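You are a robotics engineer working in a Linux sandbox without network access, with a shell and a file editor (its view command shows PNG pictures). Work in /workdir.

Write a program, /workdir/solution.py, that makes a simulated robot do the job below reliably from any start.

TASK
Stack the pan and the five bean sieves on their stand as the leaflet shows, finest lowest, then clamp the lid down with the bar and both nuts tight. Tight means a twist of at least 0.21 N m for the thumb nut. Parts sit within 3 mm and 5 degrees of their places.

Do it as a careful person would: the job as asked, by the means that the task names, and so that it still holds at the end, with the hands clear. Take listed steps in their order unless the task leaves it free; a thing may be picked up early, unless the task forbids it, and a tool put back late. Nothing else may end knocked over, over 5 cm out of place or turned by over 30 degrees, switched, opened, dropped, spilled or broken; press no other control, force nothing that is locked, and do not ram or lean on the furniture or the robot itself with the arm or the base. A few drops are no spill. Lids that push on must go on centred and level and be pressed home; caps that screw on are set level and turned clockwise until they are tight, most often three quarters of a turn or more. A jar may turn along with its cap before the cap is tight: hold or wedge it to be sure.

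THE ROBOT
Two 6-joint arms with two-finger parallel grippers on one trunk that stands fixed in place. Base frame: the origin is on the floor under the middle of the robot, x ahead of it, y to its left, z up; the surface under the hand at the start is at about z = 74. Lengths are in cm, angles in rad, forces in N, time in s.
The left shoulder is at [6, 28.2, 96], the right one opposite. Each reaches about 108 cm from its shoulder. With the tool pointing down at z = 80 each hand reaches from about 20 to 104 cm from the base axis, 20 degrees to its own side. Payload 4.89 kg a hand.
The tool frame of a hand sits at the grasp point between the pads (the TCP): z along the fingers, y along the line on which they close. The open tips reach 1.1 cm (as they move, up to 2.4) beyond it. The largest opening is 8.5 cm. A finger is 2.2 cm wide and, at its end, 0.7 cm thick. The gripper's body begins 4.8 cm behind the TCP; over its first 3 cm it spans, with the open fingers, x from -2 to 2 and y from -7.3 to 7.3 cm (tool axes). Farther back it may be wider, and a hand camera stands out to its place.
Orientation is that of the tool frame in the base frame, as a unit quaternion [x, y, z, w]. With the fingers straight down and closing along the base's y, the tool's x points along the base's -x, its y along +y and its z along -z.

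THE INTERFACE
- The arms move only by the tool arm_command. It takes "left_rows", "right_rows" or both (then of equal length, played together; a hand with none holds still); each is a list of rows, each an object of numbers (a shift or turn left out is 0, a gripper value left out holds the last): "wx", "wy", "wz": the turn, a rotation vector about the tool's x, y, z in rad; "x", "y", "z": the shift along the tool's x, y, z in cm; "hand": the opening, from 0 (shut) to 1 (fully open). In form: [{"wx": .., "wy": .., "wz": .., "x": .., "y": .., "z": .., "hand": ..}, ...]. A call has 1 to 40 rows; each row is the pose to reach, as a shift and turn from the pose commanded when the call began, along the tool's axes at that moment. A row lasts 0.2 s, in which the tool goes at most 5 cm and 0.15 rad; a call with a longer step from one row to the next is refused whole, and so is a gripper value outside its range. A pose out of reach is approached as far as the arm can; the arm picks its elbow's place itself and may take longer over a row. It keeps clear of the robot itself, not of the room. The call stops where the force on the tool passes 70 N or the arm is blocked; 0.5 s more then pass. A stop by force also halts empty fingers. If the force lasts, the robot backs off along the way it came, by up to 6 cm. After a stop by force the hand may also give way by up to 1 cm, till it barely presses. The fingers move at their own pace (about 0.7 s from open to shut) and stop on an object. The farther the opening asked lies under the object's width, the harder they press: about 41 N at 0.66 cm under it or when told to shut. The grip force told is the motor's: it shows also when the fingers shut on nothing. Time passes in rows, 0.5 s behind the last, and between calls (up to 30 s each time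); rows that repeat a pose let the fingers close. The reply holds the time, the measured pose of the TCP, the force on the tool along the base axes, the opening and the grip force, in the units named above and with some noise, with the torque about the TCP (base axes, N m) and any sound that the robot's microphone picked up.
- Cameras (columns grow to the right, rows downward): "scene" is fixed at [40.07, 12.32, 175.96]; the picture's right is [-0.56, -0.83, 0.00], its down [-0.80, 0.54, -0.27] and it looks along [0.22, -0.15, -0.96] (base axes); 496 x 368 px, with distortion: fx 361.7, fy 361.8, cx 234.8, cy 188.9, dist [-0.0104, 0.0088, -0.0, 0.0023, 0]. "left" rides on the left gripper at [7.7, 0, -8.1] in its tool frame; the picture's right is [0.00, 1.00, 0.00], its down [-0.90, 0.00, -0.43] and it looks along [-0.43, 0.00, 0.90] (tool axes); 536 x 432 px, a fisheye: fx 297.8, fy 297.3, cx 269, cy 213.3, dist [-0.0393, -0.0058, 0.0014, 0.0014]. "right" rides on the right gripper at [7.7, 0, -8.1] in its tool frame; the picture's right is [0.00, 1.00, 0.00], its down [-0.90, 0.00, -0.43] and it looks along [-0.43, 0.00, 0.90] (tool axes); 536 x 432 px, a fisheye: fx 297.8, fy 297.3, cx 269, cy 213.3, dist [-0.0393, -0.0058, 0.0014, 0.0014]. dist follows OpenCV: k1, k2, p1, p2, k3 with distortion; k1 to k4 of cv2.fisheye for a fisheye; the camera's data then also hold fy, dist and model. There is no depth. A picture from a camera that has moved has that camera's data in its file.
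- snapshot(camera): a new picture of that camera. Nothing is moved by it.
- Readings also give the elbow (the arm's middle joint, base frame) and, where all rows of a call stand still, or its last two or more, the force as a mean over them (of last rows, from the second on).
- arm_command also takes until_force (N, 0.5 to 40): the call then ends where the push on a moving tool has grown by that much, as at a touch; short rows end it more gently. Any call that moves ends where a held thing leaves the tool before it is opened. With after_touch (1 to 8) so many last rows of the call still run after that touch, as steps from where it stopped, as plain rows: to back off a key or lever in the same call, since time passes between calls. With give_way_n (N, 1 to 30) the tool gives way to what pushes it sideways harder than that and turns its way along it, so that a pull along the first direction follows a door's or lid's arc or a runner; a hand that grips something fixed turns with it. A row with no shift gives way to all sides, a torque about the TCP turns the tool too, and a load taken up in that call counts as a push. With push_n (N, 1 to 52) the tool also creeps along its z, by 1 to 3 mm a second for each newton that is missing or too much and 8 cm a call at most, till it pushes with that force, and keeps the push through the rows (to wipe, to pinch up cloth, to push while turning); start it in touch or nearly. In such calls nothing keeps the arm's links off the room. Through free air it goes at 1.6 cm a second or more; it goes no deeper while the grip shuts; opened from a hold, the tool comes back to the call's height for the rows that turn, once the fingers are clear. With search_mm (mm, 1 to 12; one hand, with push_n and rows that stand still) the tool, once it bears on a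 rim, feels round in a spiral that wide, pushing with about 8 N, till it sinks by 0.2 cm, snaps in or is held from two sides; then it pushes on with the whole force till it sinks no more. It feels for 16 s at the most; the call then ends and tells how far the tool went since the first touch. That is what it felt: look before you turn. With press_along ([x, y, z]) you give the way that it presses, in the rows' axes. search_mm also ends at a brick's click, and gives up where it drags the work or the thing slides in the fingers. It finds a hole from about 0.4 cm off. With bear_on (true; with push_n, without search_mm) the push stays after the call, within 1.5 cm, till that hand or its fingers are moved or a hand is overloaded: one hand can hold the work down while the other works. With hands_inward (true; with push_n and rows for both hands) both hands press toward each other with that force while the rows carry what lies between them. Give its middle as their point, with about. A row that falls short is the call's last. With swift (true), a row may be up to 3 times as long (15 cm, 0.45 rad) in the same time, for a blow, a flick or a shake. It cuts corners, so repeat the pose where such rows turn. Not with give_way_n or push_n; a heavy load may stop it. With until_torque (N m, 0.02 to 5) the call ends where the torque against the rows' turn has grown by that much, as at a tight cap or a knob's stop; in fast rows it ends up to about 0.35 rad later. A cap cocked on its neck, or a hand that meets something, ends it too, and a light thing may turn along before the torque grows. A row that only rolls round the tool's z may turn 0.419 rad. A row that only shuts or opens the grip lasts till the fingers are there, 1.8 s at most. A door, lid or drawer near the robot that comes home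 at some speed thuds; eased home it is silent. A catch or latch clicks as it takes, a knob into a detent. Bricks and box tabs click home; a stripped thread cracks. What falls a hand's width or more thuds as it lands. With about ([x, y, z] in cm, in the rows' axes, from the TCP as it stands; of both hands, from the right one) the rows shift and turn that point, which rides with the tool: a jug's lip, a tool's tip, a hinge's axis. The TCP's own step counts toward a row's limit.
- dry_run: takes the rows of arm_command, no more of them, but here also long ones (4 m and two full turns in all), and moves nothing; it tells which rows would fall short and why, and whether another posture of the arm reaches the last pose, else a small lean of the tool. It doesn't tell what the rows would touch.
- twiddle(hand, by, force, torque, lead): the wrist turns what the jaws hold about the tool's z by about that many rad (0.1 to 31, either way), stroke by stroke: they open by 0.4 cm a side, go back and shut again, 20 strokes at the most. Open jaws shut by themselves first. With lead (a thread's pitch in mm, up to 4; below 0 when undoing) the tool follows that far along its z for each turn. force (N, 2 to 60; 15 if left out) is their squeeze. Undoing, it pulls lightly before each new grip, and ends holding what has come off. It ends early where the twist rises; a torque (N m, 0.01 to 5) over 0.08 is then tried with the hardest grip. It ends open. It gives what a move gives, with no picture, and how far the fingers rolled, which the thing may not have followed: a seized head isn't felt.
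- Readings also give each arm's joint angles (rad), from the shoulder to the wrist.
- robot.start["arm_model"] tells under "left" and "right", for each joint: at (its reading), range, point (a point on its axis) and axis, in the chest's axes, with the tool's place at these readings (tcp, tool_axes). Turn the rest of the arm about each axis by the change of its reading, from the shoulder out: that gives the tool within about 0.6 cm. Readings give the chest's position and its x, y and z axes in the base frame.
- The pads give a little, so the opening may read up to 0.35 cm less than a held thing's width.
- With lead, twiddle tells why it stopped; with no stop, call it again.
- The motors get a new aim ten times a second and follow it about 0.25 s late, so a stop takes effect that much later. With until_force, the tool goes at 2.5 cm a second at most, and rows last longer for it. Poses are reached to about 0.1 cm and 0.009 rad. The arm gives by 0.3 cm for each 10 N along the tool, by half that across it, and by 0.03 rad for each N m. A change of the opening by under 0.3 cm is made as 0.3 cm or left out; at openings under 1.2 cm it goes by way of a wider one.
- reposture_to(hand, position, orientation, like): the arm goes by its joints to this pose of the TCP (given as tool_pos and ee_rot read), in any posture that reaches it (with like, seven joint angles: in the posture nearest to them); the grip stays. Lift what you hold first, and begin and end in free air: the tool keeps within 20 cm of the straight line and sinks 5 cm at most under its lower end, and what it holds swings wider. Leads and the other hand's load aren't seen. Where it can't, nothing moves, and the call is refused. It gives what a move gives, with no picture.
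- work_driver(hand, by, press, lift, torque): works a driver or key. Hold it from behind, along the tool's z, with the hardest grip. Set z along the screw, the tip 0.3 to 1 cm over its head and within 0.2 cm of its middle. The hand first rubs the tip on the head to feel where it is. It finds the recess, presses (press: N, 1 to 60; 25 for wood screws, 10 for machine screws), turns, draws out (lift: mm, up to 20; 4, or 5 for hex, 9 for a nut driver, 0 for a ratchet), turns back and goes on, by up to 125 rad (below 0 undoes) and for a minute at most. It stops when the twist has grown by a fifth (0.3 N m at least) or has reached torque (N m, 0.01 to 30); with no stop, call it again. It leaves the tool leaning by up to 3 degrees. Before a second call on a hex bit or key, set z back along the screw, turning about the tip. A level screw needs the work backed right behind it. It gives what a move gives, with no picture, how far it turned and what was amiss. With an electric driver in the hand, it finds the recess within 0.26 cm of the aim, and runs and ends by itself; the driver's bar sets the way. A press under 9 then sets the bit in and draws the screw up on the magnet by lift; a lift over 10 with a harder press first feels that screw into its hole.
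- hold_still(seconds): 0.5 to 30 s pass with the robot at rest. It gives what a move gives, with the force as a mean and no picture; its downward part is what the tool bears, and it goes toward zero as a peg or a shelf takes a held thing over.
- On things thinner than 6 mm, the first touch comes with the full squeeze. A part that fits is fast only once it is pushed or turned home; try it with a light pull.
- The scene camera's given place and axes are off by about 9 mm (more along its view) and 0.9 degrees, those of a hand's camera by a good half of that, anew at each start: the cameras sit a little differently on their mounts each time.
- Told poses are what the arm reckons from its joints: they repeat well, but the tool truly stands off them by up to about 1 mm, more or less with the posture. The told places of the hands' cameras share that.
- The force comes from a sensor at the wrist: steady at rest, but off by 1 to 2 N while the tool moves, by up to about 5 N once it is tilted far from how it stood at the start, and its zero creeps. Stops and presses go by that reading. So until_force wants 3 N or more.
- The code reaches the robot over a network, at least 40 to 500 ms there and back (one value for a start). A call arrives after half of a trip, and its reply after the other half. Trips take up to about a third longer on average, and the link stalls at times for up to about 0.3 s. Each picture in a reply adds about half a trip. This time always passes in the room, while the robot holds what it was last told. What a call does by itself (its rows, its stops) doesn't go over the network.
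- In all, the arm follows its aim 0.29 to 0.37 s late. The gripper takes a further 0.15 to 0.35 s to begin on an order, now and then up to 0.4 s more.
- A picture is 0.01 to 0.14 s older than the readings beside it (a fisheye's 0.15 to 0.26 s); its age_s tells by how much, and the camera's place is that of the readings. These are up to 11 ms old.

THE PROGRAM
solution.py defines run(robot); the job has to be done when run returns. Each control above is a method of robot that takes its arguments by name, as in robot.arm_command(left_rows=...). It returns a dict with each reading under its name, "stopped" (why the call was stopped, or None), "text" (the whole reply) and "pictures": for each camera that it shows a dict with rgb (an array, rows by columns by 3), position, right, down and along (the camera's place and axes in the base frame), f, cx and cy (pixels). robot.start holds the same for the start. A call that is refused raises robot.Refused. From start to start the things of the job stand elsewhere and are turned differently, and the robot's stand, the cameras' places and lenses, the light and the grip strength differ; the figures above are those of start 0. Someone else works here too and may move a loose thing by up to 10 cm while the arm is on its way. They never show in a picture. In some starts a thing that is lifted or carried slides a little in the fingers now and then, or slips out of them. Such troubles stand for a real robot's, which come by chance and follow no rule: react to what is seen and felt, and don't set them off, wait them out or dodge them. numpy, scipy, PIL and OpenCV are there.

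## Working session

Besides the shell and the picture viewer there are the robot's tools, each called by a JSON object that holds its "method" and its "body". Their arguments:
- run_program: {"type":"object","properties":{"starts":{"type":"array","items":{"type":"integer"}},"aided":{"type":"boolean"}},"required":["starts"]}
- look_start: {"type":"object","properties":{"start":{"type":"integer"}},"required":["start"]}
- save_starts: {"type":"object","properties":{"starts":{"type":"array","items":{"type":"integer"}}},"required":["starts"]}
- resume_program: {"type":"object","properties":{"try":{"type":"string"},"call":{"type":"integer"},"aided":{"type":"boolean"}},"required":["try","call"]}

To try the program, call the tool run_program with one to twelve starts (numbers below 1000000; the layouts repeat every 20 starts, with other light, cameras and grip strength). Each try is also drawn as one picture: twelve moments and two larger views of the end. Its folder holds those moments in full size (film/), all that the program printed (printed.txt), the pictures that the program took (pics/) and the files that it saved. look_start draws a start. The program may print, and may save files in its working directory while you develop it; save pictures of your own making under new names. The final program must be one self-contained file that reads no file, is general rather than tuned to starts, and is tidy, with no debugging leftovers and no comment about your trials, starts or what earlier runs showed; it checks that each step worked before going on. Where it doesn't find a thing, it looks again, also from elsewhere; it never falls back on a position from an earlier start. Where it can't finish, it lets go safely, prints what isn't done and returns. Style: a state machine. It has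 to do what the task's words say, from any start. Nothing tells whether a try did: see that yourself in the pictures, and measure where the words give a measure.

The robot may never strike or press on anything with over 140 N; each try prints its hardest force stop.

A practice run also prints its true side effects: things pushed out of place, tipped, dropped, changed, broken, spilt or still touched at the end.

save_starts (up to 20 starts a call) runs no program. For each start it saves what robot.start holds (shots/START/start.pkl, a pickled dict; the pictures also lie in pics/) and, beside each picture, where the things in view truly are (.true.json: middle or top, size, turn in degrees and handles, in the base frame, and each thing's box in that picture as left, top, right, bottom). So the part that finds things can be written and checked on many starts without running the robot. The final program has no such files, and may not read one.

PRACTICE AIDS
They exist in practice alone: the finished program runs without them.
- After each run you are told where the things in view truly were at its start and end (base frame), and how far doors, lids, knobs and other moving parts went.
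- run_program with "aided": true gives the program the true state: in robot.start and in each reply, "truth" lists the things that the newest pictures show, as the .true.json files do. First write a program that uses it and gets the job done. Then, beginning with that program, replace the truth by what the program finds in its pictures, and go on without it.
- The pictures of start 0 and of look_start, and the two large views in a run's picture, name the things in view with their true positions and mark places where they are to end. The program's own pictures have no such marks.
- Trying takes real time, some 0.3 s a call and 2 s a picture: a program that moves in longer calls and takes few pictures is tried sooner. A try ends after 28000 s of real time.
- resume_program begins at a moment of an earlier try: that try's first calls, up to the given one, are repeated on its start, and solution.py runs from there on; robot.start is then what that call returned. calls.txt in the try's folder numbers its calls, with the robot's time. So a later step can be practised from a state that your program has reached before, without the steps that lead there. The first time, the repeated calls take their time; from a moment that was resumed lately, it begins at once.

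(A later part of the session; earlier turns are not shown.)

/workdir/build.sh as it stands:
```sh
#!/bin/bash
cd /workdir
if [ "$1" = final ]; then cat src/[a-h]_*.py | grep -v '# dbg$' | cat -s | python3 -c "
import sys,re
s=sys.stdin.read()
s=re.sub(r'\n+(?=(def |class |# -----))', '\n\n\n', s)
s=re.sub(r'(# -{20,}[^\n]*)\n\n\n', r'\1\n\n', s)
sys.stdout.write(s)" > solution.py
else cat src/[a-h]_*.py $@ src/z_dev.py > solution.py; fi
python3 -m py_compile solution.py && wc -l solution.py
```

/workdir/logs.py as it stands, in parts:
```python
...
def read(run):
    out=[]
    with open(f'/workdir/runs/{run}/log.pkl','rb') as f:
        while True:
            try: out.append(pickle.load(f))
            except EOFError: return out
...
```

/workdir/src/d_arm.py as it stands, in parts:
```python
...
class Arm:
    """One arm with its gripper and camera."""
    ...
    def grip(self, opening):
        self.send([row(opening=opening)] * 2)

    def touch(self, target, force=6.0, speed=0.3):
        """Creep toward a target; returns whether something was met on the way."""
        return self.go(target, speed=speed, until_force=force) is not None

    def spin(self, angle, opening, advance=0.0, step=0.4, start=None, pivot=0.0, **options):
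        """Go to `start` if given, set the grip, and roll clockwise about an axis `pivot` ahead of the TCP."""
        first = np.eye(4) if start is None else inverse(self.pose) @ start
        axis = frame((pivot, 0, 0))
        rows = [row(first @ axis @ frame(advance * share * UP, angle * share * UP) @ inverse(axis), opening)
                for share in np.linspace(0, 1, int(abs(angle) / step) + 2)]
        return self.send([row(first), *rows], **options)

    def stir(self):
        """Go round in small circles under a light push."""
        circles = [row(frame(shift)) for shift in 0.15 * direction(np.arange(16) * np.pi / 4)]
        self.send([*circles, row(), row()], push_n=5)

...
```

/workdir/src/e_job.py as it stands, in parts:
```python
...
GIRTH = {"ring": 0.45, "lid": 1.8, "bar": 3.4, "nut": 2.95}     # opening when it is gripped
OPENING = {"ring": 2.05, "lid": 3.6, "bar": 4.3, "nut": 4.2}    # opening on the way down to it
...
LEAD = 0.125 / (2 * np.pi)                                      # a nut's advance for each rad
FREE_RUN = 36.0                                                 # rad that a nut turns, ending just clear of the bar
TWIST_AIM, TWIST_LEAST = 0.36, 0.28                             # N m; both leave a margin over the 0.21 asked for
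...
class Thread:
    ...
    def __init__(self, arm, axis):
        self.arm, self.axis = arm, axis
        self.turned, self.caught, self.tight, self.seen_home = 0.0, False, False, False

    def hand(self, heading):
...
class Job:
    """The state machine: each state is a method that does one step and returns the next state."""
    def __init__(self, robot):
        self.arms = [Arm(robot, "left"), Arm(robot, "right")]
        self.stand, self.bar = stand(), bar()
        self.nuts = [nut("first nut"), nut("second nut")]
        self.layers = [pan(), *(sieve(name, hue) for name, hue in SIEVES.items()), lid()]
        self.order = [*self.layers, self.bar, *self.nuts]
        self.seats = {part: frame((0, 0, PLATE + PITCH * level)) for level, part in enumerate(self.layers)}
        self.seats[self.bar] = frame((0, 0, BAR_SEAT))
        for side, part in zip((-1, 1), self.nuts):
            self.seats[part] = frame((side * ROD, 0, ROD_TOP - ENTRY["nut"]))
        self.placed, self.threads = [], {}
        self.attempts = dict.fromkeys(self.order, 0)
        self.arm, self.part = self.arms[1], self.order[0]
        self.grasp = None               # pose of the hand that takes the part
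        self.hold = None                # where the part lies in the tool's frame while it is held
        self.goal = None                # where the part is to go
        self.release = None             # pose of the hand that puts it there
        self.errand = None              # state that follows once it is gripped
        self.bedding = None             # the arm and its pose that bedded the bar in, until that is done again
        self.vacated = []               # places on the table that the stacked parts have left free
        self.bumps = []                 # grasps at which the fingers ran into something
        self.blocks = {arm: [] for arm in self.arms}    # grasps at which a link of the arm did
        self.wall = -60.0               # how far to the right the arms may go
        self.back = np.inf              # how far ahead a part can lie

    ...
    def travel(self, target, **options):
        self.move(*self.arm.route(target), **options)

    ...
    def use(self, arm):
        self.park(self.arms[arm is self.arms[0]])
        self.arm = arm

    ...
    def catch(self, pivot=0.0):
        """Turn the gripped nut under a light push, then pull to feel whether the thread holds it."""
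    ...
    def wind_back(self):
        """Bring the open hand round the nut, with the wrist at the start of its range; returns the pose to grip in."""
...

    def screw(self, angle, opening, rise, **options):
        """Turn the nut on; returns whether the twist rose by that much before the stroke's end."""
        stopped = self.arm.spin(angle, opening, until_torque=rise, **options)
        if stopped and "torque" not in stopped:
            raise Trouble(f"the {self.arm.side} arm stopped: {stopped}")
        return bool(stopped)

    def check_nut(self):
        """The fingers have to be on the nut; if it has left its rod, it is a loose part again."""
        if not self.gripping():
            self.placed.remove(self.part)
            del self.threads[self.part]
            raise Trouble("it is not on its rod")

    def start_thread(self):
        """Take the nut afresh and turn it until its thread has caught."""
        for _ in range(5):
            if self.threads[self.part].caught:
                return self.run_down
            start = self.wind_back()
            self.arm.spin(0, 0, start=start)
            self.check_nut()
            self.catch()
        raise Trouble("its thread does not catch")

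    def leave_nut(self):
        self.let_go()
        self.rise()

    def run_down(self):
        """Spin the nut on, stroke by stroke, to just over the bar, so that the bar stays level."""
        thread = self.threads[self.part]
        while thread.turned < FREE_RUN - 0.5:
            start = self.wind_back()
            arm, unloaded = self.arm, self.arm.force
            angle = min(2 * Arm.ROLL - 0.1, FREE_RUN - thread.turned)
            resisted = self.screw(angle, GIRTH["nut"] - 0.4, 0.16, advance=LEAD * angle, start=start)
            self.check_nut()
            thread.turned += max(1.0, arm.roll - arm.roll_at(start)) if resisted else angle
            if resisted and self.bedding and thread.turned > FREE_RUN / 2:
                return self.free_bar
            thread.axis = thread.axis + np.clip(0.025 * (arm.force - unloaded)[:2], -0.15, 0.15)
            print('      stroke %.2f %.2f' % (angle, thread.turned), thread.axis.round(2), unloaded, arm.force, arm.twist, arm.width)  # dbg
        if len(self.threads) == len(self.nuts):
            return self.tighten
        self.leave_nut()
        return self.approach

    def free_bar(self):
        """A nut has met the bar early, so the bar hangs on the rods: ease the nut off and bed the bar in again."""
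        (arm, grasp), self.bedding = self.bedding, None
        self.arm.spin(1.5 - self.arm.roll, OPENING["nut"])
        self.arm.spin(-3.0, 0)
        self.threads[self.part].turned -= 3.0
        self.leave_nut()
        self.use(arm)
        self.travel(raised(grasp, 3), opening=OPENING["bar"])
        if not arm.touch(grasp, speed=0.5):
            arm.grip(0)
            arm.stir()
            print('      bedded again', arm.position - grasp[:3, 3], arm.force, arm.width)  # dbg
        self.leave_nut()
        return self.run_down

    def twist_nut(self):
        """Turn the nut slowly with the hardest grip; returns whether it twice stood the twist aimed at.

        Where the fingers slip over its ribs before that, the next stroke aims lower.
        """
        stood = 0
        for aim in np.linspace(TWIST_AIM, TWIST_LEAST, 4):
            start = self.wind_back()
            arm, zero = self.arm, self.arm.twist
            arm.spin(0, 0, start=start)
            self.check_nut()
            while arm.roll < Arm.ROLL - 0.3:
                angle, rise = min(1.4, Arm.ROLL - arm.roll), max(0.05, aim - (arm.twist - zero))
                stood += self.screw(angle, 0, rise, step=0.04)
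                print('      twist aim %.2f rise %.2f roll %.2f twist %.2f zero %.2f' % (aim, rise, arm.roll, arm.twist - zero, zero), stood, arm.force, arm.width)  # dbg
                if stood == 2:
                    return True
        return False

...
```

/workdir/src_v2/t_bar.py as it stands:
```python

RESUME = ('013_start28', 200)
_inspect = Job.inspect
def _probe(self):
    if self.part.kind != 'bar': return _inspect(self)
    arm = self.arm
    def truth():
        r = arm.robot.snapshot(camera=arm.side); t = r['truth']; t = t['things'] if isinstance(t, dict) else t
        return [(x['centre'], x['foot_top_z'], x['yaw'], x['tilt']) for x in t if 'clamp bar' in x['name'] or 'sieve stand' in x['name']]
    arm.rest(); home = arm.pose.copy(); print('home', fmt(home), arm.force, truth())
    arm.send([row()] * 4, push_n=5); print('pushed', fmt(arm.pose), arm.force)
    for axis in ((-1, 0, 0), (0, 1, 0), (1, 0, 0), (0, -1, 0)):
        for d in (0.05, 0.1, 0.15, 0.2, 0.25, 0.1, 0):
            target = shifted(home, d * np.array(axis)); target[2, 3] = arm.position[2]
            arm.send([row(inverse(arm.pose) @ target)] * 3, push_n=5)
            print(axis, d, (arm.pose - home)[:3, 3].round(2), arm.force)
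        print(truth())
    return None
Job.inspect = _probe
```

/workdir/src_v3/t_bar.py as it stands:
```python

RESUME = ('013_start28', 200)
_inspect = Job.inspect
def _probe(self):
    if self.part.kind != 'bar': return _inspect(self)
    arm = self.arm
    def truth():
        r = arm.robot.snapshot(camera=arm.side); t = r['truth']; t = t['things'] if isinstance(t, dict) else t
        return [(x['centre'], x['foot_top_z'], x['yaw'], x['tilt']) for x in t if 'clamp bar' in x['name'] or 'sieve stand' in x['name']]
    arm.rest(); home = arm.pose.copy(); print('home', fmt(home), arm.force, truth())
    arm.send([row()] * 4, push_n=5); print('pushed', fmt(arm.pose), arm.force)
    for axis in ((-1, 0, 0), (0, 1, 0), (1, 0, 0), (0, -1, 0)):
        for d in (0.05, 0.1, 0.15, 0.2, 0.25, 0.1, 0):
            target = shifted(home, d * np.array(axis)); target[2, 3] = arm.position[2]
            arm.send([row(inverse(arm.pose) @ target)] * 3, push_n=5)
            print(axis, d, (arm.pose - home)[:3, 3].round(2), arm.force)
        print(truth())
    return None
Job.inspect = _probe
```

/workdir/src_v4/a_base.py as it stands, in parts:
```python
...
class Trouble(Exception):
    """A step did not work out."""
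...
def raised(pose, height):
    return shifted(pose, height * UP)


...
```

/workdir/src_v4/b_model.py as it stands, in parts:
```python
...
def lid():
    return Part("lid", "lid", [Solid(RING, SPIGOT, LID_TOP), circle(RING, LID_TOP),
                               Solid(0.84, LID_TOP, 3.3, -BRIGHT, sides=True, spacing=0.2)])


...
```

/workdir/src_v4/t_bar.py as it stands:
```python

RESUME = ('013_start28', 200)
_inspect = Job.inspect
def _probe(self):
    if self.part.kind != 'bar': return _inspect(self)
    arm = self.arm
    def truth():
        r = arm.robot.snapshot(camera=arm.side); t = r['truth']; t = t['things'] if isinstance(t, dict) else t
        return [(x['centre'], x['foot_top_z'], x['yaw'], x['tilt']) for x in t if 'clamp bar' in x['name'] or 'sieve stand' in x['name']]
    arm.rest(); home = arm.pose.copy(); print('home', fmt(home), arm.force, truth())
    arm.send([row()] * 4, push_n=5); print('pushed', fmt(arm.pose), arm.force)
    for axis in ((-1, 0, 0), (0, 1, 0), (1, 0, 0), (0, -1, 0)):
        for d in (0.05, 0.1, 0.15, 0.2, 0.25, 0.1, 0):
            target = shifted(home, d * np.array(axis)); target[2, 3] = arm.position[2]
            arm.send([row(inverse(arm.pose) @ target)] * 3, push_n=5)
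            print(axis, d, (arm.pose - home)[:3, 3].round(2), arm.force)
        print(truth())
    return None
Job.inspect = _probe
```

```bash
cd /workdir; cat src/a_base.py src/d_arm.py src/z_dev.py
```

```text
"""Stack the pan, the five sieves and the lid on their stand and clamp them with the bar and nuts.

Lengths are in cm, angles in rad.  Poses are 4 x 4 matrices in the base frame; a part's own frame
has its origin in the middle of its foot and z up.
"""
from itertools import product

import cv2
import numpy as np
from scipy.spatial.transform import Rotation

TABLE = 74.0
TRAVEL = 103.5          # height of the TCP at which hand and load pass over the rods
UP = np.array([0.0, 0.0, 1.0])


class Trouble(Exception):
    """A step did not work out."""


# ---------------------------------------------------------------- geometry

def unit(v):
    return v / (np.linalg.norm(v, axis=-1, keepdims=True) + 1e-12)


def wrap(angle):
    return (angle + np.pi) % (2 * np.pi) - np.pi


def direction(angle):
    return np.stack([np.cos(angle), np.sin(angle), 0 * angle], -1)


def frame(position=(0, 0, 0), turn=(0, 0, 0)):
    pose = np.eye(4)
    pose[:3, :3] = Rotation.from_rotvec(turn).as_matrix()
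    pose[:3, 3] = position
    return pose


def upright(x, y, z=TABLE, yaw=0.0):
    return frame((x, y, z), (0, 0, yaw))


def carry(pose, points):
    return points @ pose[:3, :3].T + pose[:3, 3]


def inverse(pose):
    return np.linalg.inv(pose)


def shifted(pose, shift):
    return frame(shift) @ pose


def raised(pose, height):
    return shifted(pose, height * UP)


def backed(pose, distance):
    return pose @ frame(-distance * UP)


def yaw_of(pose):
    return np.arctan2(pose[1, 0], pose[0, 0])


def tilt_of(pose):
    return np.arccos(np.clip(pose[2, 2], -1, 1))


def apart(a, b):
    """Distance between two poses as seen from above."""
    return np.linalg.norm(a[:2, 3] - b[:2, 3])


def facing(pose, like, freely=False):
    """The pose, turned about its own axis (freely, or by a half turn) to face as another does."""
    change = inverse(pose) @ like
    turn = np.arctan2(change[1, 0] - change[0, 1], change[0, 0] + change[1, 1])
    return pose @ frame(turn=(turn if freely else np.pi * np.round(turn / np.pi)) * UP)


def hand_pose(position, heading, lean=(0, 0)):
    """Fingers down, the camera's side toward `heading`, then leaned by a level rotation vector."""
    pose = frame(position, (lean[0], lean[1], 0))
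    x = direction(heading)
    pose[:3, :3] = pose[:3, :3] @ np.column_stack([x, np.cross(-UP, x), -UP])
    return pose


def heading_and_lean(pose):
    axis = np.cross(-UP, pose[:3, 2])
    lean = unit(axis) * np.arctan2(np.linalg.norm(axis), -pose[2, 2])
    return yaw_of(frame(turn=-lean) @ pose), lean[:2]


# ---------------------------------------------------------------- arms

class Arm:
    """One arm with its gripper and camera."""

    WRIST, OFFSET, KNUCKLE, REACH, ROLL = 24.2, 13.7, 10.0, 80.2, 2.85
    UPPER_ARM, FOREARM, OPEN = 42.5, 39.2, 8.5

    def __init__(self, robot, side):
        self.robot, self.side = robot, side
        self.sign = 1 if side == "right" else -1
        self.base = np.add(robot.start["arm_model"][side]["point"][0], robot.start["chest position"])
        self.mount, self.calibrated = np.zeros(6), False
        self.note(robot.start)

    def note(self, reply):
        side = self.side
        self.pose = frame(reply[side + "_tool_pos"], Rotation.from_quat(reply[side + "_ee_rot"]).as_rotvec())
        self.width = reply[side + "_width"]
        self.force = np.array(reply.get(side + "_mean force", reply[side + "_wrist_force"]), float)
        self.twist = reply[side + "_torque"][2]
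        self.roll = self.sign * reply[side + "_joint angles"][6]
        self.stopped = reply["stopped"]

    @property
    def position(self):
        return self.pose[:3, 3].copy()

    def posture(self, pose):
        """The arm's bearing, its stretch from the shoulder, and where its outer wrist joint is."""
        wrist = pose[:3, 3] - self.WRIST * pose[:3, 2] - self.base
        span = max(np.hypot(wrist[0], wrist[1]), self.OFFSET + 1)
        bearing = np.arctan2(wrist[1], wrist[0]) - self.sign * np.arcsin(self.OFFSET / span)
        across = direction(bearing + np.pi / 2)
        knuckle = wrist - self.sign * self.OFFSET * across - self.KNUCKLE * unit(np.cross(pose[:3, 2], across))
        return bearing, np.linalg.norm(knuckle), knuckle + self.base

    def roll_at(self, pose):
        return wrap(np.pi + self.posture(pose)[0] - heading_and_lean(pose)[0])

    def reaches(self, pose):
        return 16 < self.posture(pose)[1] < self.REACH and abs(self.roll_at(pose)) < self.ROLL

    def within_reach(self, pose):
        """The pose, with the fingers leaned outward as far as it takes to get there."""
        pose = pose.copy()
        for _ in range(40):
            bearing, stretch, _ = self.posture(pose)
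            if stretch < self.REACH:
                break
            turn = direction(bearing - np.pi / 2) * max(0.002, (stretch - self.REACH) / 30)
            pose[:3, :3] = frame(turn=turn)[:3, :3] @ pose[:3, :3]
        return pose

    def coordinates(self, pose):
        """Position, lean and a heading that is unwrapped within the range of the wrist."""
        lean = heading_and_lean(pose)[1]
        return np.r_[pose[:3, 3], np.pi + self.posture(pose)[0] - self.roll_at(pose), lean]

    def trace(self, targets, speed):
        """Coordinates for each row of a straight path through the targets."""
        corners = np.array([self.coordinates(pose) for pose in [self.pose, *targets]])
        steps = np.diff(corners, axis=0)
        cost = np.maximum(np.linalg.norm(steps[:, :3], axis=1) / speed, np.linalg.norm(steps[:, 3:], axis=1) / 0.13)
        clock = np.r_[0, np.cumsum(cost + 1e-6)]
        ticks = np.linspace(0, clock[-1], int(np.ceil(clock[-1])) + 1)
        return np.column_stack([np.interp(ticks, clock, column) for column in corners.T])

    def rows(self, trace, opening=None):
        """Rows that follow a trace from the present pose, eased at both ends."""
        padded = np.vstack([trace[:1], trace, trace[-1:], trace[-1:]])
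        rows, start, before = [], inverse(self.pose), self.pose
        for c in (padded[:-2] + padded[1:-1] + padded[2:]) / 3:
            pose = hand_pose(c[:3], c[3], c[4:])
            if self.posture(pose)[1] > self.REACH + 0.7:
                pose = self.within_reach(pose)
            gap = Rotation.from_matrix(before[:3, :3].T @ pose[:3, :3]).as_rotvec()
            parts = int(np.linalg.norm(gap) / 0.147) + 1
            for share in np.arange(1, parts + 1) / parts:
                between = before @ frame(turn=share * gap)
                between[:3, 3] += share * (pose[:3, 3] - before[:3, 3])
                rows.append(row(start @ between, opening))
            before = pose
        return rows

    def send(self, rows, **options):
        self.note(self.robot.arm_command(**{self.side + "_rows": rows}, **options))
        return self.stopped

    def go(self, *targets, speed=4.5, opening=None, **options):
        """Move through the targets; returns why the arm stopped early, or None."""
        for piece in pieces(self.trace(targets, speed)):
            if self.send(self.rows(piece, opening), **options):
                break
        return self.stopped

    def route(self, target, height=TRAVEL):
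        """Up, across and down to the target."""
        level = max(height, min(self.pose[2, 3], target[2, 3]))
        low = [end for end in (self.pose, target) if end[2, 3] < level - 0.3]
        return [*(self.within_reach(raised(end, level - end[2, 3])) for end in low), target]

    def grip(self, opening):
        self.send([row(opening=opening)] * 2)

    def touch(self, target, force=6.0, speed=0.3):
        """Creep toward a target; returns whether something was met on the way."""
        return self.go(target, speed=speed, until_force=force) is not None

    def spin(self, angle, opening, advance=0.0, step=0.4, start=None, pivot=0.0, **options):
        """Go to `start` if given, set the grip, and roll clockwise about an axis `pivot` ahead of the TCP."""
        first = np.eye(4) if start is None else inverse(self.pose) @ start
        axis = frame((pivot, 0, 0))
        rows = [row(first @ axis @ frame(advance * share * UP, angle * share * UP) @ inverse(axis), opening)
                for share in np.linspace(0, 1, int(abs(angle) / step) + 2)]
        return self.send([row(first), *rows], **options)

    def stir(self):
        """Go round in small circles under a light push."""
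        circles = [row(frame(shift)) for shift in 0.15 * direction(np.arange(16) * np.pi / 4)]
        self.send([*circles, row(), row()], push_n=5)

    def rest(self, seconds=0.5):
        self.note(self.robot.hold_still(seconds=seconds))

    def look(self):
        self.rest()
        return View(self.robot.snapshot(camera=self.side)["pictures"][self.side], self)

    def underside(self, pose, opening):
        """Points on the downward faces of the hand."""
        inner, tip = opening / 2, fingertip(opening)
        faces = [(-2, 2, 0, inner, -4.8), (-1.1, 1.1, inner, inner + 0.7, tip),
                 (-1.35, 1.35, inner, inner + 1.5, tip - 1.4), (-2, 2, inner, inner + 2.5, -2.0),
                 (-2, 2, inner, min(inner + 4.3, 7.3), -3.5), (-2, 2, inner, 6.5 + 0.1 * opening, -5.0),
                 (-5.7, 10, 0, 2, -7.5)]
        points = np.array([(x, side * y, z) for back, front, near, far, z in faces for side in (-1, 1)
                           for x in np.linspace(back, front, int(front - back) + 2)
                           for y in np.linspace(near, far, int(far - near) + 2)])
        around = direction(np.arange(24) * np.pi / 12)
        return carry(pose, np.vstack([points, *(4.6 * around - height * UP for height in (8, 13, 18))]))

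    def links(self, pose):
        """Points along the wrist and along the forearm, each with the radius of that link."""
        bearing, stretch, knuckle = self.posture(pose)
        corner = knuckle + self.OFFSET * self.sign * direction(bearing + np.pi / 2)
        wrist = [np.linspace(end, corner, 8) for end in (pose[:3, 3] - self.WRIST * pose[:3, 2], knuckle)]
        way = (knuckle - self.base) / stretch
        along = (self.UPPER_ARM ** 2 - self.FOREARM ** 2 + stretch ** 2) / (2 * stretch)
        elbow = self.base + along * way + np.sqrt(max(self.UPPER_ARM ** 2 - along ** 2, 0)) * unit(UP - way[2] * way)
        return [(np.vstack(wrist), 6.0), (np.linspace(knuckle, elbow, 20), 8.2)]

    def right_edge(self, pose):
        """How far to the right the hand or the wrist comes."""
        return min(pose[1, 3] - 10, backed(pose, self.WRIST)[1, 3] - 10, self.posture(pose)[2][1] - 6)


def fingertip(opening):
    """How far the fingers reach beyond the TCP."""
    return 2.4 - 1.3 * (opening / Arm.OPEN) ** 2.3


def row(step=np.eye(4), opening=None):
    turn = Rotation.from_matrix(step[:3, :3]).as_rotvec()
    values = dict(zip(("x", "y", "z", "wx", "wy", "wz"), map(float, (*step[:3, 3], *turn))))
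    if opening is not None:
        values["hand"] = opening / Arm.OPEN
    return values


def pieces(trace, longest=22):
    """Cut a trace into stretches that fit one call each."""
    count = int(np.ceil((len(trace) - 1) / longest))
    cuts = np.linspace(0, len(trace) - 1, count + 1).round().astype(int)
    return [trace[a:b + 1] for a, b in zip(cuts, cuts[1:])]


def go_together(arms, routes, opening=None):
    """Move both arms at once, each along its own route."""
    traces = [arm.trace(route, 4.5) for arm, route in zip(arms, routes)]
    count = max(map(len, traces))
    traces = [np.vstack([trace, trace[[-1] * (count - len(trace))]]) for trace in traces]
    for stretch in zip(*map(pieces, traces)):
        rows = [arm.rows(piece, opening) for arm, piece in zip(arms, stretch)]
        count = max(map(len, rows))
        reply = arms[0].robot.arm_command(
            **{arm.side + "_rows": own + own[-1:] * (count - len(own)) for arm, own in zip(arms, rows)})
        for arm in arms:
            arm.note(reply)
        if reply["stopped"]:
            return reply["stopped"]
    return None




# ---- development logging
import pickle as _pickle, time as _time, sys as _sys, io as _io
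class _Logged:
    def __init__(s, robot):
        s._r = robot; s.start = robot.start; s.Refused = robot.Refused; s.n = 0; s.past = []
        if 'RESUME' in globals():
            with open('/workdir/runs/%s/log.pkl' % RESUME[0], 'rb') as f:
                s.past = [_pickle.load(f) for _ in range(RESUME[1] + 1)]
            s.start = s.past[0][2]; s.out = _sys.stdout; _sys.stdout = _io.StringIO()
        s.clock = s.start.get('clock')
        s.f = open('log.pkl', 'wb'); _pickle.dump(('start', {}, s.start), s.f); s.f.flush()
    def __getattr__(s, name):
        def call(**k):
            s.n += 1
            if s.n < len(s.past):
                was, _, r = s.past[s.n]
                if s.n == len(s.past) - 1 or was != name: _sys.stdout = s.out
                assert was == name, (s.n, was, name)
            else: r = getattr(s._r, name)(**k)
            s.clock = r.get('clock', s.clock)
            _pickle.dump((name, k, r), s.f); s.f.flush()
            if r.get('stopped'): print('   [%d t=%s %s]' % (s.n, s.clock, r['stopped'][:90]))
            return r
        return call
_run = run
def run(robot):
    global _R
    _R = _Logged(robot); t = _time.time()
    try: _run(_R)
    finally: print('robot time', _R.clock, 'calls', _R.n, 'real', round(_time.time() - t), 'wall', _time.strftime('%H:%M:%S'), 'cpu', round(_time.process_time(), 1))
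```

```bash
cd /workdir; for d in runs/021_start*; do echo $d; grep -E "twist aim|== tighten" $d/printed.txt | awk '{ if ($1=="==") print; else printf "   r%s t%s s%s |", $7, $9, $12 } END {print ""}'; done
```

```text
runs/021_start60
== tighten second nut right t 569.6 call 290
   r-1.40 t0.03 s0 |   r0.00 t0.09 s0 |   r1.13 t-0.06 s1 |   r1.46 t-0.10 s2 |   r-1.40 t0.20 s0 |   r-0.75 t-0.26 s1 |   r0.63 t0.13 s1 |   r0.79 t-0.19 s2 |   r-2.71 t-0.07 s1 |   r-2.71 t-0.08 s2 |
runs/021_start61
== tighten second nut right t 649.2 call 281
   r-1.40 t0.03 s0 |   r0.01 t0.07 s0 |   r1.37 t-0.17 s1 |   r2.76 t0.21 s1 |   r-2.55 t-0.07 s2 |   r-1.40 t0.21 s0 |   r-0.95 t-0.19 s1 |   r0.44 t0.05 s1 |   r0.55 t-0.15 s2 |   r-1.41 t0.22 s0 |   r-0.97 t-0.11 s1 |   r0.42 t0.11 s1 |   r0.62 t-0.02 s2 |
runs/021_start62
== tighten second nut right t 628.7 call 288
   r-1.40 t0.03 s0 |   r-0.01 t0.13 s0 |   r0.96 t-0.03 s1 |   r1.12 t-0.01 s2 |   r-1.40 t0.20 s0 |   r-0.88 t-0.22 s1 |   r0.49 t0.51 s1 |   r0.51 t-0.14 s2 |   r-2.52 t-0.17 s1 |   r-2.49 t-0.09 s2 |
runs/021_start63
== tighten second nut right t 540.3 call 291
   r-1.40 t0.01 s0 |   r0.00 t0.14 s0 |   r0.81 t-0.20 s1 |   r2.19 t0.25 s1 |   r2.49 t-0.23 s2 |   r-1.40 t0.22 s0 |   r-0.40 t-0.15 s1 |   r0.24 t-0.25 s2 |   r-2.74 t-0.19 s1 |   r-1.35 t0.18 s1 |   r-1.14 t-0.20 s2 |
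runs/021_start64
== tighten second nut right t 628.7 call 330
   r-1.39 t0.02 s0 |   r-0.00 t0.15 s0 |   r0.69 t-0.19 s1 |   r1.93 t-0.20 s2 |   r-1.41 t0.25 s0 |   r-0.93 t-0.24 s1 |   r0.45 t0.28 s1 |   r0.66 t-0.34 s2 |   r-2.80 t-0.22 s1 |   r-2.74 t-0.11 s2 |
runs/021_start65
== tighten second nut right t 571.9 call 310
   r-1.40 t0.03 s0 |   r0.00 t0.15 s0 |   r0.82 t-0.06 s1 |   r1.57 t-0.11 s2 |   r-1.40 t0.15 s0 |   r-0.23 t-0.28 s1 |   r1.16 t0.10 s1 |   r1.36 t-0.18 s2 |   r-2.61 t-0.09 s1 |   r-2.60 t0.06 s2 |
runs/021_start66
== tighten second nut right t 575.8 call 288
   r-2.56 t-0.16 s1 |   r-1.17 t0.15 s1 |   r-0.95 t-0.15 s2 |   r-2.58 t-0.19 s1 |   r-1.19 t0.16 s1 |   r-0.95 t-0.04 s2 |   r-2.52 t-0.06 s1 |   r-1.12 t0.13 s1 |   r-0.92 t-0.03 s2 |
runs/021_start67
== tighten second nut right t 592.5 call 282
   r-1.40 t0.01 s0 |   r0.01 t0.10 s0 |   r0.73 t-0.08 s1 |   r1.76 t-0.13 s2 |   r-1.41 t0.22 s0 |   r-0.94 t-0.19 s1 |   r0.45 t0.15 s1 |   r0.62 t-0.29 s2 |   r-1.40 t0.27 s0 |   r-1.38 t-0.18 s1 |   r0.01 t0.15 s1 |   r0.21 t-0.24 s2 |
```

```bash
cd /workdir; ls runs | tail -30; tail -60 runs/026*/printed.txt | cut -c1-200
```

```text
018_start52
019_start1001
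019_start1002
019_start1005
019_start1008
019_start1012
019_start1014
019_start1017
019_start1019
020_start1023
020_start1024
020_start1026
020_start1027
020_start1029
020_start1030
020_start1034
020_start1039
021_start60
021_start61
021_start62
021_start63
021_start64
021_start65
021_start66
021_start67
022_start66
023_start66
024_start66
025_start66
026_start66
      stroke 5.40 36.00 [69.48  2.51] [-0.1  0.4  0. ] [-0.6  0.4 -0.2] 0.08 2.92
== approach first nut right t 512.6 call 262
      find second nut 0.90 (59.37 -38.82 74.00 t 0.0 0.0 y 0.0)
      grasp right (59.37 -38.82 76.80 t 0.0 0.0 y 180.0) cost 5.2 moved 0.07 gap 18.16 lift False
== take second nut right t 519.3 call 265
      grip 3.0 [-0.67  0.04  0.21] (59.36 -38.79 76.75 t -0.0 -0.2 y 179.9)
== lift second nut right t 525.7 call 268
      in hand second nut (-0.10 0.07 2.75 t 0.0 -0.2 y 179.9) 0.97 | loose (-0.09 0.07 2.73 t -0.0 -0.6 y 179.9) 0.97 
== sight second nut right t 529.0 call 271
      in hand second nut (-0.15 0.14 2.75 t 0.0 -0.2 y 179.9) 0.94 | loose (-0.18 0.14 2.77 t 0.4 -0.3 y 179.9) 0.94 
      stand (69.40 -4.94 74.00 t 0.0 0.0 y 90.0) None
      mark rod (69.38 -12.56 96.30 t 0.0 0.0 y 89.7) 0.8709677419354839 off [-0.02  0.02  0.  ]
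== lower second nut right t 534.6 call 274
      in hand second nut (-0.12 0.11 2.75 t 0.0 -0.2 y 179.9) 0.85 | loose (-0.12 0.12 2.74 t 0.0 -0.8 y 179.9) 0.87 
   [279 t=541.9 stopped in row 7 (right hand): the force on the tool changed by as much as was asked; the ]
      touched True short 0.04 [0.07 0.05] [-0.3  0.   0.3]
== mount_nut second nut right t 541.9 call 279
      pushed 2.6 [ 69.52 -12.54  98.62] [-0.4 -0.5  5.3] 0.04
      pull 0.009999999999990905 [-0.28  0.09 -7.2 ] 3.0
== start_thread second nut right t 550.0 call 282
== run_down second nut right t 550.0 call 282
  T [([69.5, -4.9, 94.7], 90.0), ([69.5, 2.6, 96.1], 10.0), ([69.5, -12.6, 96.6], 131.0)] 98.45 2.8
      stroke 5.60 8.20 [ 69.51 -12.6 ] [-0.5  0.  -0.2] [-0.4 -0.2 -0.5] 0.01 2.96
  T [([69.5, -4.9, 94.7], 90.0), ([69.5, 2.6, 96.1], 10.0), ([69.5, -12.6, 96.5], 170.0)] 98.43 2.803
      stroke 5.60 13.80 [ 69.5  -12.61] [-0.2  0.1  0. ] [-0.6 -0.6 -0.4] 0.03 2.92
  T [([69.5, -4.9, 94.7], 90.0), ([69.5, 2.6, 96.1], 10.0), ([69.5, -12.6, 96.3], -151.0)] 98.29 2.801
      stroke 5.60 19.40 [ 69.52 -12.62] [-0.6  0.  -0.4] [ 0.3 -0.2 -0.5] 0.03 3.0
  T [([69.5, -4.9, 94.7], 90.0), ([69.5, 2.6, 96.1], 10.0), ([69.5, -12.6, 96.2], -111.0)] 98.25 2.803
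      stroke 5.60 25.00 [ 69.53 -12.63] [-0.6  0.  -0.3] [-0.1 -0.3 -0.4] 0.02 2.96
  T [([69.5, -4.9, 94.7], 90.0), ([69.5, 2.6, 96.1], 10.0), ([69.5, -12.6, 96.1], -72.0)] 98.05 2.803
      stroke 5.60 30.60 [ 69.53 -12.64] [-0.4  0.  -0.3] [-0.3 -0.6 -0.3] 0.02 2.89
  T [([69.5, -4.9, 94.7], 90.0), ([69.5, 2.6, 96.1], 10.0), ([69.5, -12.6, 96.1], 119.0)] 97.99 2.592
      stroke 5.40 36.00 [ 69.47 -12.64] [-0.4  0.1 -0.2] [-2.8  0.3  0.6] 0.14 2.92
== tighten second nut right t 609.5 call 300
  T [([69.5, -4.9, 94.7], 90.0), ([69.5, 2.6, 96.1], 10.0), ([69.5, -12.6, 96.1], 119.0)] 97.97 -2.8
      twist aim 0.36 rise 0.36 roll -1.41 twist 0.27 zero 0.00 0 [ 0.  -0.1  0.3] 2.96
   [305 t=630.2 stopped in row 15 (right hand): the torque grew by the amount asked; the commanded pose is]
      twist aim 0.36 rise 0.09 roll -0.97 twist -0.03 zero 0.00 1 [ 0.   0.2 -0.2] 2.92
      twist aim 0.36 rise 0.39 roll 0.42 twist 0.14 zero 0.00 1 [-0.8 -0.1 -0.1] 3.0
   [307 t=643.5 stopped in row 10 (right hand): the torque grew by the amount asked; the commanded pose is]
      twist aim 0.36 rise 0.22 roll 0.63 twist -0.15 zero 0.00 2 [-0.5  0.5 -0.1] 2.92
      seated second nut (0.05 -0.07 0.06 t 0.2 0.1 y -0.0) 0.8947368421052632
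  T [([69.5, -4.9, 94.7], 90.0), ([69.5, 2.6, 96.1], 10.0), ([69.5, -12.6, 96.1], 115.0)] 98.02 -2.801
      twist aim 0.36 rise 0.41 roll -1.41 twist 0.26 zero 0.00 0 [-0.6 -0.1  0.5] 2.96
   [318 t=675.7 stopped in row 15 (right hand): the torque grew by the amount asked; the commanded pose is]
      twist aim 0.36 rise 0.10 roll -0.98 twist -0.18 zero 0.00 1 [-0.7  0.7 -0.3] 2.92
      twist aim 0.36 rise 0.54 roll 0.41 twist 0.10 zero 0.00 1 [-1.6  3.4  0.1] 3.0
   [320 t=688.7 stopped in row 10 (right hand): the torque grew by the amount asked; the commanded pose is]
      twist aim 0.36 rise 0.26 roll 0.62 twist -0.04 zero 0.00 2 [ 0.2  1.7 -0.2] 2.92
      seated first nut (0.06 0.02 0.10 t 0.0 0.2 y -0.0) 0.9078947368421053
  T [([69.5, -4.9, 94.7], 90.0), ([69.5, 2.6, 96.1], 6.0), ([69.5, -12.6, 96.1], 115.0)] 97.94 -2.794
   [330 t=709.6 stopped in row 11 (right hand): the torque grew by the amount asked; the commanded pose is]
      twist aim 0.36 rise 0.34 roll -2.51 twist -0.08 zero 0.00 1 [-0.2  0.8 -0.6] 2.92
      twist aim 0.36 rise 0.44 roll -1.13 twist 0.14 zero 0.00 1 [0.1 0.1 0.2] 2.96
   [332 t=722.9 stopped in row 9 (right hand): the torque grew by the amount asked; the commanded pose is ]
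      twist aim 0.36 rise 0.22 roll -0.92 twist -0.07 zero 0.00 2 [-0.1 -0.7 -0.2] 2.92
      seated second nut (0.02 0.02 0.23 t -1.0 0.5 y 0.0) 0.8552631578947368
== finish second nut right t 727.3 call 336
Done: pan, sieves and lid are stacked, and the bar is clamped with both nuts tight.
robot time 730.9 calls 337 real 936 wall 05:58:11 cpu 29.9
```

```bash
cd /workdir; python3 - <<'E'
import re
p='src/e_job.py'; s=open(p).read()
def rep(a,b):
    global s
    assert s.count(a)==1,(s.count(a),a)
    s=s.replace(a,b)
rep("FREE_RUN = 36.0                                                 # rad that a nut turns, ending just clear of the bar",
    "FREE_RUN = 35.0                                                 # rad that a nut is spun, ending just clear of the bar")
rep("""        self.turned, self.caught, self.tight, self.seen_home = 0.0, False, False, False
""","""        self.turned, self.eased = 0.0, 0
        self.caught, self.tight, self.seen_home = False, False, False
""")
rep("# the arm and its pose that bedded the bar in, until that is done again","# the arm that bedded the bar in, and its pose")
a=s.index("    def run_down(self):"); b=s.index("    def twist_nut(self):")
s=s[:a]+'''    def run_down(self):
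        """Spin the nut on, stroke by stroke, to just over the bar, so that the bar stays level."""
        thread = self.threads[self.part]
        while thread.turned < FREE_RUN - 0.5:
            start = self.wind_back()
            arm, unloaded = self.arm, self.arm.force
            angle = min(2 * Arm.ROLL - 0.1, FREE_RUN - thread.turned)
            if arm.spin(angle, GIRTH["nut"] - 0.4, LEAD * angle, start=start):
                raise Trouble(f"the {arm.side} arm stopped: {arm.stopped}")
            self.check_nut()
            thread.turned += angle
            thread.axis = thread.axis + np.clip(0.025 * (arm.force - unloaded)[:2], -0.15, 0.15)
            print('      stroke %.2f %.2f' % (angle, thread.turned), thread.axis.round(2), unloaded, arm.force, arm.twist, arm.width)  # dbg
        return self.feel_nut

    def feel_nut(self):
        """The nut should still turn freely; if it does not, the bar hangs on the rods, short of the lid."""
        thread = self.threads[self.part]
        self.grip_nut()
        resisted = self.screw(1.0, 0.13)
        print('      felt', resisted, self.arm.roll, self.arm.twist, self.arm.force)  # dbg
        if resisted and self.bedding and thread.eased < 2:
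            return self.free_bar
        thread.turned += 1.0
        if len(self.threads) == len(self.nuts):
            return self.tighten
        self.leave_nut()
        return self.approach

    def free_bar(self):
        """Ease the nut off, take the bar again and bed it in."""
        thread, (arm, grasp) = self.threads[self.part], self.bedding
        self.arm.spin(1.5 - self.arm.roll, OPENING["nut"])
        self.arm.spin(-3.0, 0)
        thread.turned, thread.eased = FREE_RUN - 4.0, thread.eased + 1
        self.leave_nut()
        self.use(arm)
        self.travel(raised(grasp, 3), opening=OPENING["bar"])
        if not arm.touch(grasp, speed=0.5):
            arm.grip(0)
            arm.stir()
            print('      bedded again', arm.position - grasp[:3, 3], arm.force, arm.width)  # dbg
        self.leave_nut()
        return self.run_down

'''+s[b:]
a=s.index("    def screw(self, angle, opening"); b=s.index("    def check_nut(self):")
s=s[:a]+s[b:]
rep('''    def start_thread(self):
''','''    def grip_nut(self):
        """Take the nut afresh with the hardest grip; returns the twist that is read before it is gripped."""
        start = self.wind_back()
        zero = self.arm.twist
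        self.arm.spin(0, 0, start=start)
        self.check_nut()
        return zero

    def screw(self, angle, rise):
        """Turn the gripped nut slowly; returns whether the twist rose by that much before the stroke's end."""
        stopped = self.arm.spin(angle, 0, step=0.04, until_torque=rise)
        if stopped and "torque" not in stopped:
            raise Trouble(f"the {self.arm.side} arm stopped: {stopped}")
        return bool(stopped)

    def start_thread(self):
''')
rep('''            start = self.wind_back()
            self.arm.spin(0, 0, start=start)
            self.check_nut()
            self.catch()
''','''            self.grip_nut()
            self.catch()
''')
rep('''            start = self.wind_back()
            arm, zero = self.arm, self.arm.twist
            arm.spin(0, 0, start=start)
            self.check_nut()
            while arm.roll < Arm.ROLL - 0.3:
                angle, rise = min(1.4, Arm.ROLL - arm.roll), max(0.05, aim - (arm.twist - zero))
                stood += self.screw(angle, 0, rise, step=0.04)
''','''            zero, arm = self.grip_nut(), self.arm
            while arm.roll < Arm.ROLL - 0.3:
                angle, rise = min(1.4, Arm.ROLL - arm.roll), max(0.05, aim - (arm.twist - zero))
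                stood += self.screw(angle, rise)
''')
open(p,'w').write(s)
E
cat src/t_bar.py; ./build.sh && python3 mock.py 3 2>&1 | tail -5; grep -n "==" runs/021_start66/printed.txt | tail -22; sed -n 236,262p runs/021_start66/calls.txt | cut -c1-150
```

```text
RESUME = ('021_start66', 242)
_check = Job.check_nut
def _probe(self):
    arm = self.arm; stopped = arm.stopped
    if arm.robot.n >= 242:
        t = arm.robot.snapshot(camera=arm.side)['truth']; t = t['things'] if isinstance(t, dict) else t
        print('  T', [(x['centre'], x['yaw']) for x in t if 'clamp bar' in x['name'] or ('nut' in x['name'] and x['centre'][2] > 90)], arm.position[2], arm.roll)
    return _check(self)
Job.check_nut = _probe
1714 solution.py
      twist aim 0.36 rise 0.05 roll -2.61 twist 0.49 zero 0.00 1 [0. 0. 0.] 2.95
      twist aim 0.36 rise 0.05 roll -2.41 twist 0.55 zero 0.00 2 [0. 0. 0.] 2.95
== finish second nut right t 505.99999999998346 call 188
Done: pan, sieves and lid are stacked, and the bar is clamped with both nuts tight.
511.2999999999832 189
179:== approach bar right t 361.4 call 209
182:== take first nut right t 370.1 call 213
185:== recover first nut right t 376.5 call 216
186:== locate first nut right t 381.7 call 219
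190:== approach first nut right t 385.5 call 222
194:== take first nut right t 390.7 call 225
196:== lift first nut right t 397.6 call 228
199:== sight first nut right t 401.1 call 231
203:== lower first nut right t 407.5 call 234
207:== mount_nut first nut right t 415.1 call 239
210:== start_thread first nut right t 423.4 call 242
211:== run_down first nut right t 423.4 call 242
218:== approach first nut right t 482.4 call 256
221:== take second nut right t 489.2 call 259
223:== lift second nut right t 495.5 call 262
225:== sight second nut right t 498.6 call 265
229:== lower second nut right t 504.2 call 268
233:== mount_nut second nut right t 511.5 call 273
236:== start_thread second nut right t 519.6 call 276
237:== run_down second nut right t 519.6 call 276
244:== tighten second nut right t 575.8 call 288
263:== finish second nut right t 663.8 call 317
236 410.7 s hold_still
237 410.8 s snapshot
238 412.8 s arm_command
239 415.1 s arm_command
240 420.3 s arm_command
241 422.1 s arm_command
242 423.4 s arm_command
243 427.9 s arm_command
244 432.7 s arm_command
245 437.4 s arm_command
246 442.2 s arm_command
247 446.8 s arm_command
248 451.6 s arm_command
249 456.1 s arm_command
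250 460.7 s arm_command
251 465.3 s arm_command
252 469.9 s arm_command
253 474.6 s arm_command
254 479.2 s arm_command
255 480.8 s arm_command
256 482.4 s arm_command
257 488.0 s arm_command
258 489.2 s hold_still
259 489.3 s snapshot
260 491.3 s arm_command
261 493.9 s arm_command
262 495.5 s arm_command
```

```bash
cd /workdir; cat >> src/t_bar.py <<'E'
_leave = Job.leave_nut
def _leave2(self):
    _leave(self)
    if self.arm.robot.n >= 242:
        t = self.arm.robot.snapshot(camera=self.arm.side)['truth']; t = t['things'] if isinstance(t, dict) else t
        print('  L', [(x['centre'], x['yaw']) for x in t if 'clamp bar' in x['name'] or 'sieve stand' in x['name'] or ('nut' in x['name'] and x['centre'][2] > 90)])
Job.leave_nut = _leave2
E
./build.sh src/t_bar.py
```

```text
1731 solution.py
```

{"method": "resume_program", "body": {"try": "021_start66", "call": 242, "aided": true}}

```text
start 66: the program ran to its end; ended at 820 s after 128 calls; force stops 0; side effects: none; picture: runs/027_start66/film.png
truly, at the start (base frame, cm): sieve stand middle [69.5, -5.0, 85.1], turned -90.0 degrees; silver catch pan middle [83.1, -23.3, 75.8], turned 93.0 degrees; blue sieve middle [64.6, 25.0, 75.8], turned -90.0 degrees; green sieve middle [69.8, -31.2, 75.8], turned -172.0 degrees; yellow sieve middle [79.3, 23.1, 75.8], turned 174.0 degrees; orange sieve middle [83.1, 7.5, 75.8], turned -90.0 degrees; red sieve middle [63.9, 11.8, 75.8], turned -95.0 degrees; sieve lid middle [83.5, -9.5, 75.7], turned 90.0 degrees; black clamp bar middle [49.0, -2.9, 74.6], turned -13.0 degrees; thumb nut middle [59.6, -31.1, 74.8], turned 92.0 degrees; thumb nut middle [59.5, -38.9, 74.8], turned -150.0 degrees; cork stopper middle [65.5, 35.0, 75.1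], turned 90.0 degrees; cork stopper middle [72.3, 35.0, 75.1], turned 90.0 degrees; cork stopper middle [65.5, 41.8, 75.1], turned 90.0 degrees; cork stopper middle [72.3, 41.8, 75.1], turned 90.0 degrees; sieve leaflet middle [99.9, -5.0, 87.3], turned -90.0 degrees
truly, at the end (base frame, cm): sieve stand middle [69.5, -5.0, 85.1], turned -90.0 degrees; silver catch pan middle [69.4, -5.0, 77.8], turned 124.0 degrees; blue sieve middle [69.5, -5.0, 80.6], turned -121.0 degrees; green sieve middle [69.5, -4.9, 83.4], turned -127.0 degrees; yellow sieve middle [69.4, -4.9, 86.2], turned 143.0 degrees; orange sieve middle [69.4, -4.9, 89.0], turned -75.0 degrees; red sieve middle [69.4, -4.8, 91.8], turned -110.0 degrees; sieve lid middle [69.5, -4.9, 94.5], turned 89.0 degrees; black clamp bar middle [69.6, -4.9, 94.6], turned 90.0 degrees; thumb nut middle [69.5, 2.6, 96.0], turned 95.0 degrees; thumb nut middle [69.5, -12.6, 95.9], turned 107.0 degrees; cork stopper middle [65.5, 41.8, 75.1], turned 90.0 degrees; cork stopper middle [65.5, 35.0, 75.1], turned 90.0 degrees
35 t=708.3 stopped in row 23 (right hand): the torque grew by the amount asked; the commanded pose is]
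      twist aim 0.36 rise 0.20 roll 0.79 twist -0.03 zero -0.01 1 [-1.2 -0.2 -0.1] 2.92
   [336 t=713.2 stopped in row 16 (right hand): the torque grew by the amount asked; the commanded pose is]
      twist aim 0.36 rise 0.39 roll 1.23 twist -0.19 zero -0.01 2 [-0.6  0.3  0.4] 2.92
  L [([69.5, -5.0, 85.1], -90.0), ([69.5, -5.0, 94.6], 90.0), ([69.5, 2.6, 96.0], -130.0), ([69.5, -12.6, 95.9], 110.0)]
      seated second nut (0.08 -0.01 0.02 t 0.1 -0.1 y 0.0) 0.8157894736842105
  T [([69.5, -5.0, 94.6], 90.0), ([69.5, 2.6, 96.0], -130.0), ([69.5, -12.6, 95.9], 110.0)] 97.99 -2.803
      twist aim 0.36 rise 0.37 roll -1.41 twist 0.23 zero 0.01 0 [-0.5  0.  -0.1] 2.89
   [348 t=748.1 stopped in row 13 (right hand): the torque grew by the amount asked; the commanded pose is]
      twist aim 0.36 rise 0.13 roll -1.01 twist -0.23 zero 0.01 1 [-0.4  0.2 -0.4] 2.89
      twist aim 0.36 rise 0.59 roll 0.38 twist 0.16 zero 0.01 1 [-0.3  0.3 -0.1] 3.0
   [350 t=764.3 stopped in row 25 (right hand): the torque grew by the amount asked; the commanded pose is]
      twist aim 0.36 rise 0.20 roll 1.22 twist -0.08 zero 0.01 2 [-1.   0.5  0. ] 2.96
  L [([69.5, -5.0, 85.1], -90.0), ([69.6, -4.9, 94.6], 90.0), ([69.5, 2.6, 96.0], 95.0), ([69.5, -12.6, 95.9], 110.0)]
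      seated first nut (0.07 0.07 0.09 t 0.6 0.0 y 0.0) 0.9210526315789473
  T [([69.6, -4.9, 94.6], 90.0), ([69.5, 2.6, 96.0], 95.0), ([69.5, -12.6, 95.9], 110.0)] 98.06 -2.794
   [361 t=787.1 stopped in row 14 (right hand): the torque grew by the amount asked; the commanded pose is]
      twist aim 0.36 rise 0.34 roll -2.42 twist -0.05 zero 0.02 1 [ 0.   0.2 -0.2] 2.92
      twist aim 0.36 rise 0.41 roll -1.03 twist 0.10 zero 0.02 1 [ 3.2  0.5 -0.2] 2.96
      twist aim 0.36 rise 0.26 roll 0.36 twist 0.24 zero 0.02 1 [-0.1  0.3 -0.1] 2.96
   [364 t=811.8 stopped in row 14 (right hand): the torque grew by the amount asked; the commanded pose is]
      twist aim 0.36 rise 0.12 roll 0.76 twist -0.06 zero 0.02 2 [ 0.   0.3 -0.2] 2.92
  L [([69.5, -5.0, 85.1], -90.0), ([69.6, -4.9, 94.6], 90.0), ([69.5, 2.6, 96.0], 95.0), ([69.5, -12.6, 95.9], 107.0)]
      seated second nut (0.07 -0.02 0.01 t 0.1 0.3 y -0.0) 0.8289473684210527
== finish second nut right t 816.5 call 369
Done: pan, sieves and lid are stacked, and the bar is clamped with both nuts tight.
robot time 819.9 calls 370 real 1162 wall 06:21:17 cpu 33.0
```

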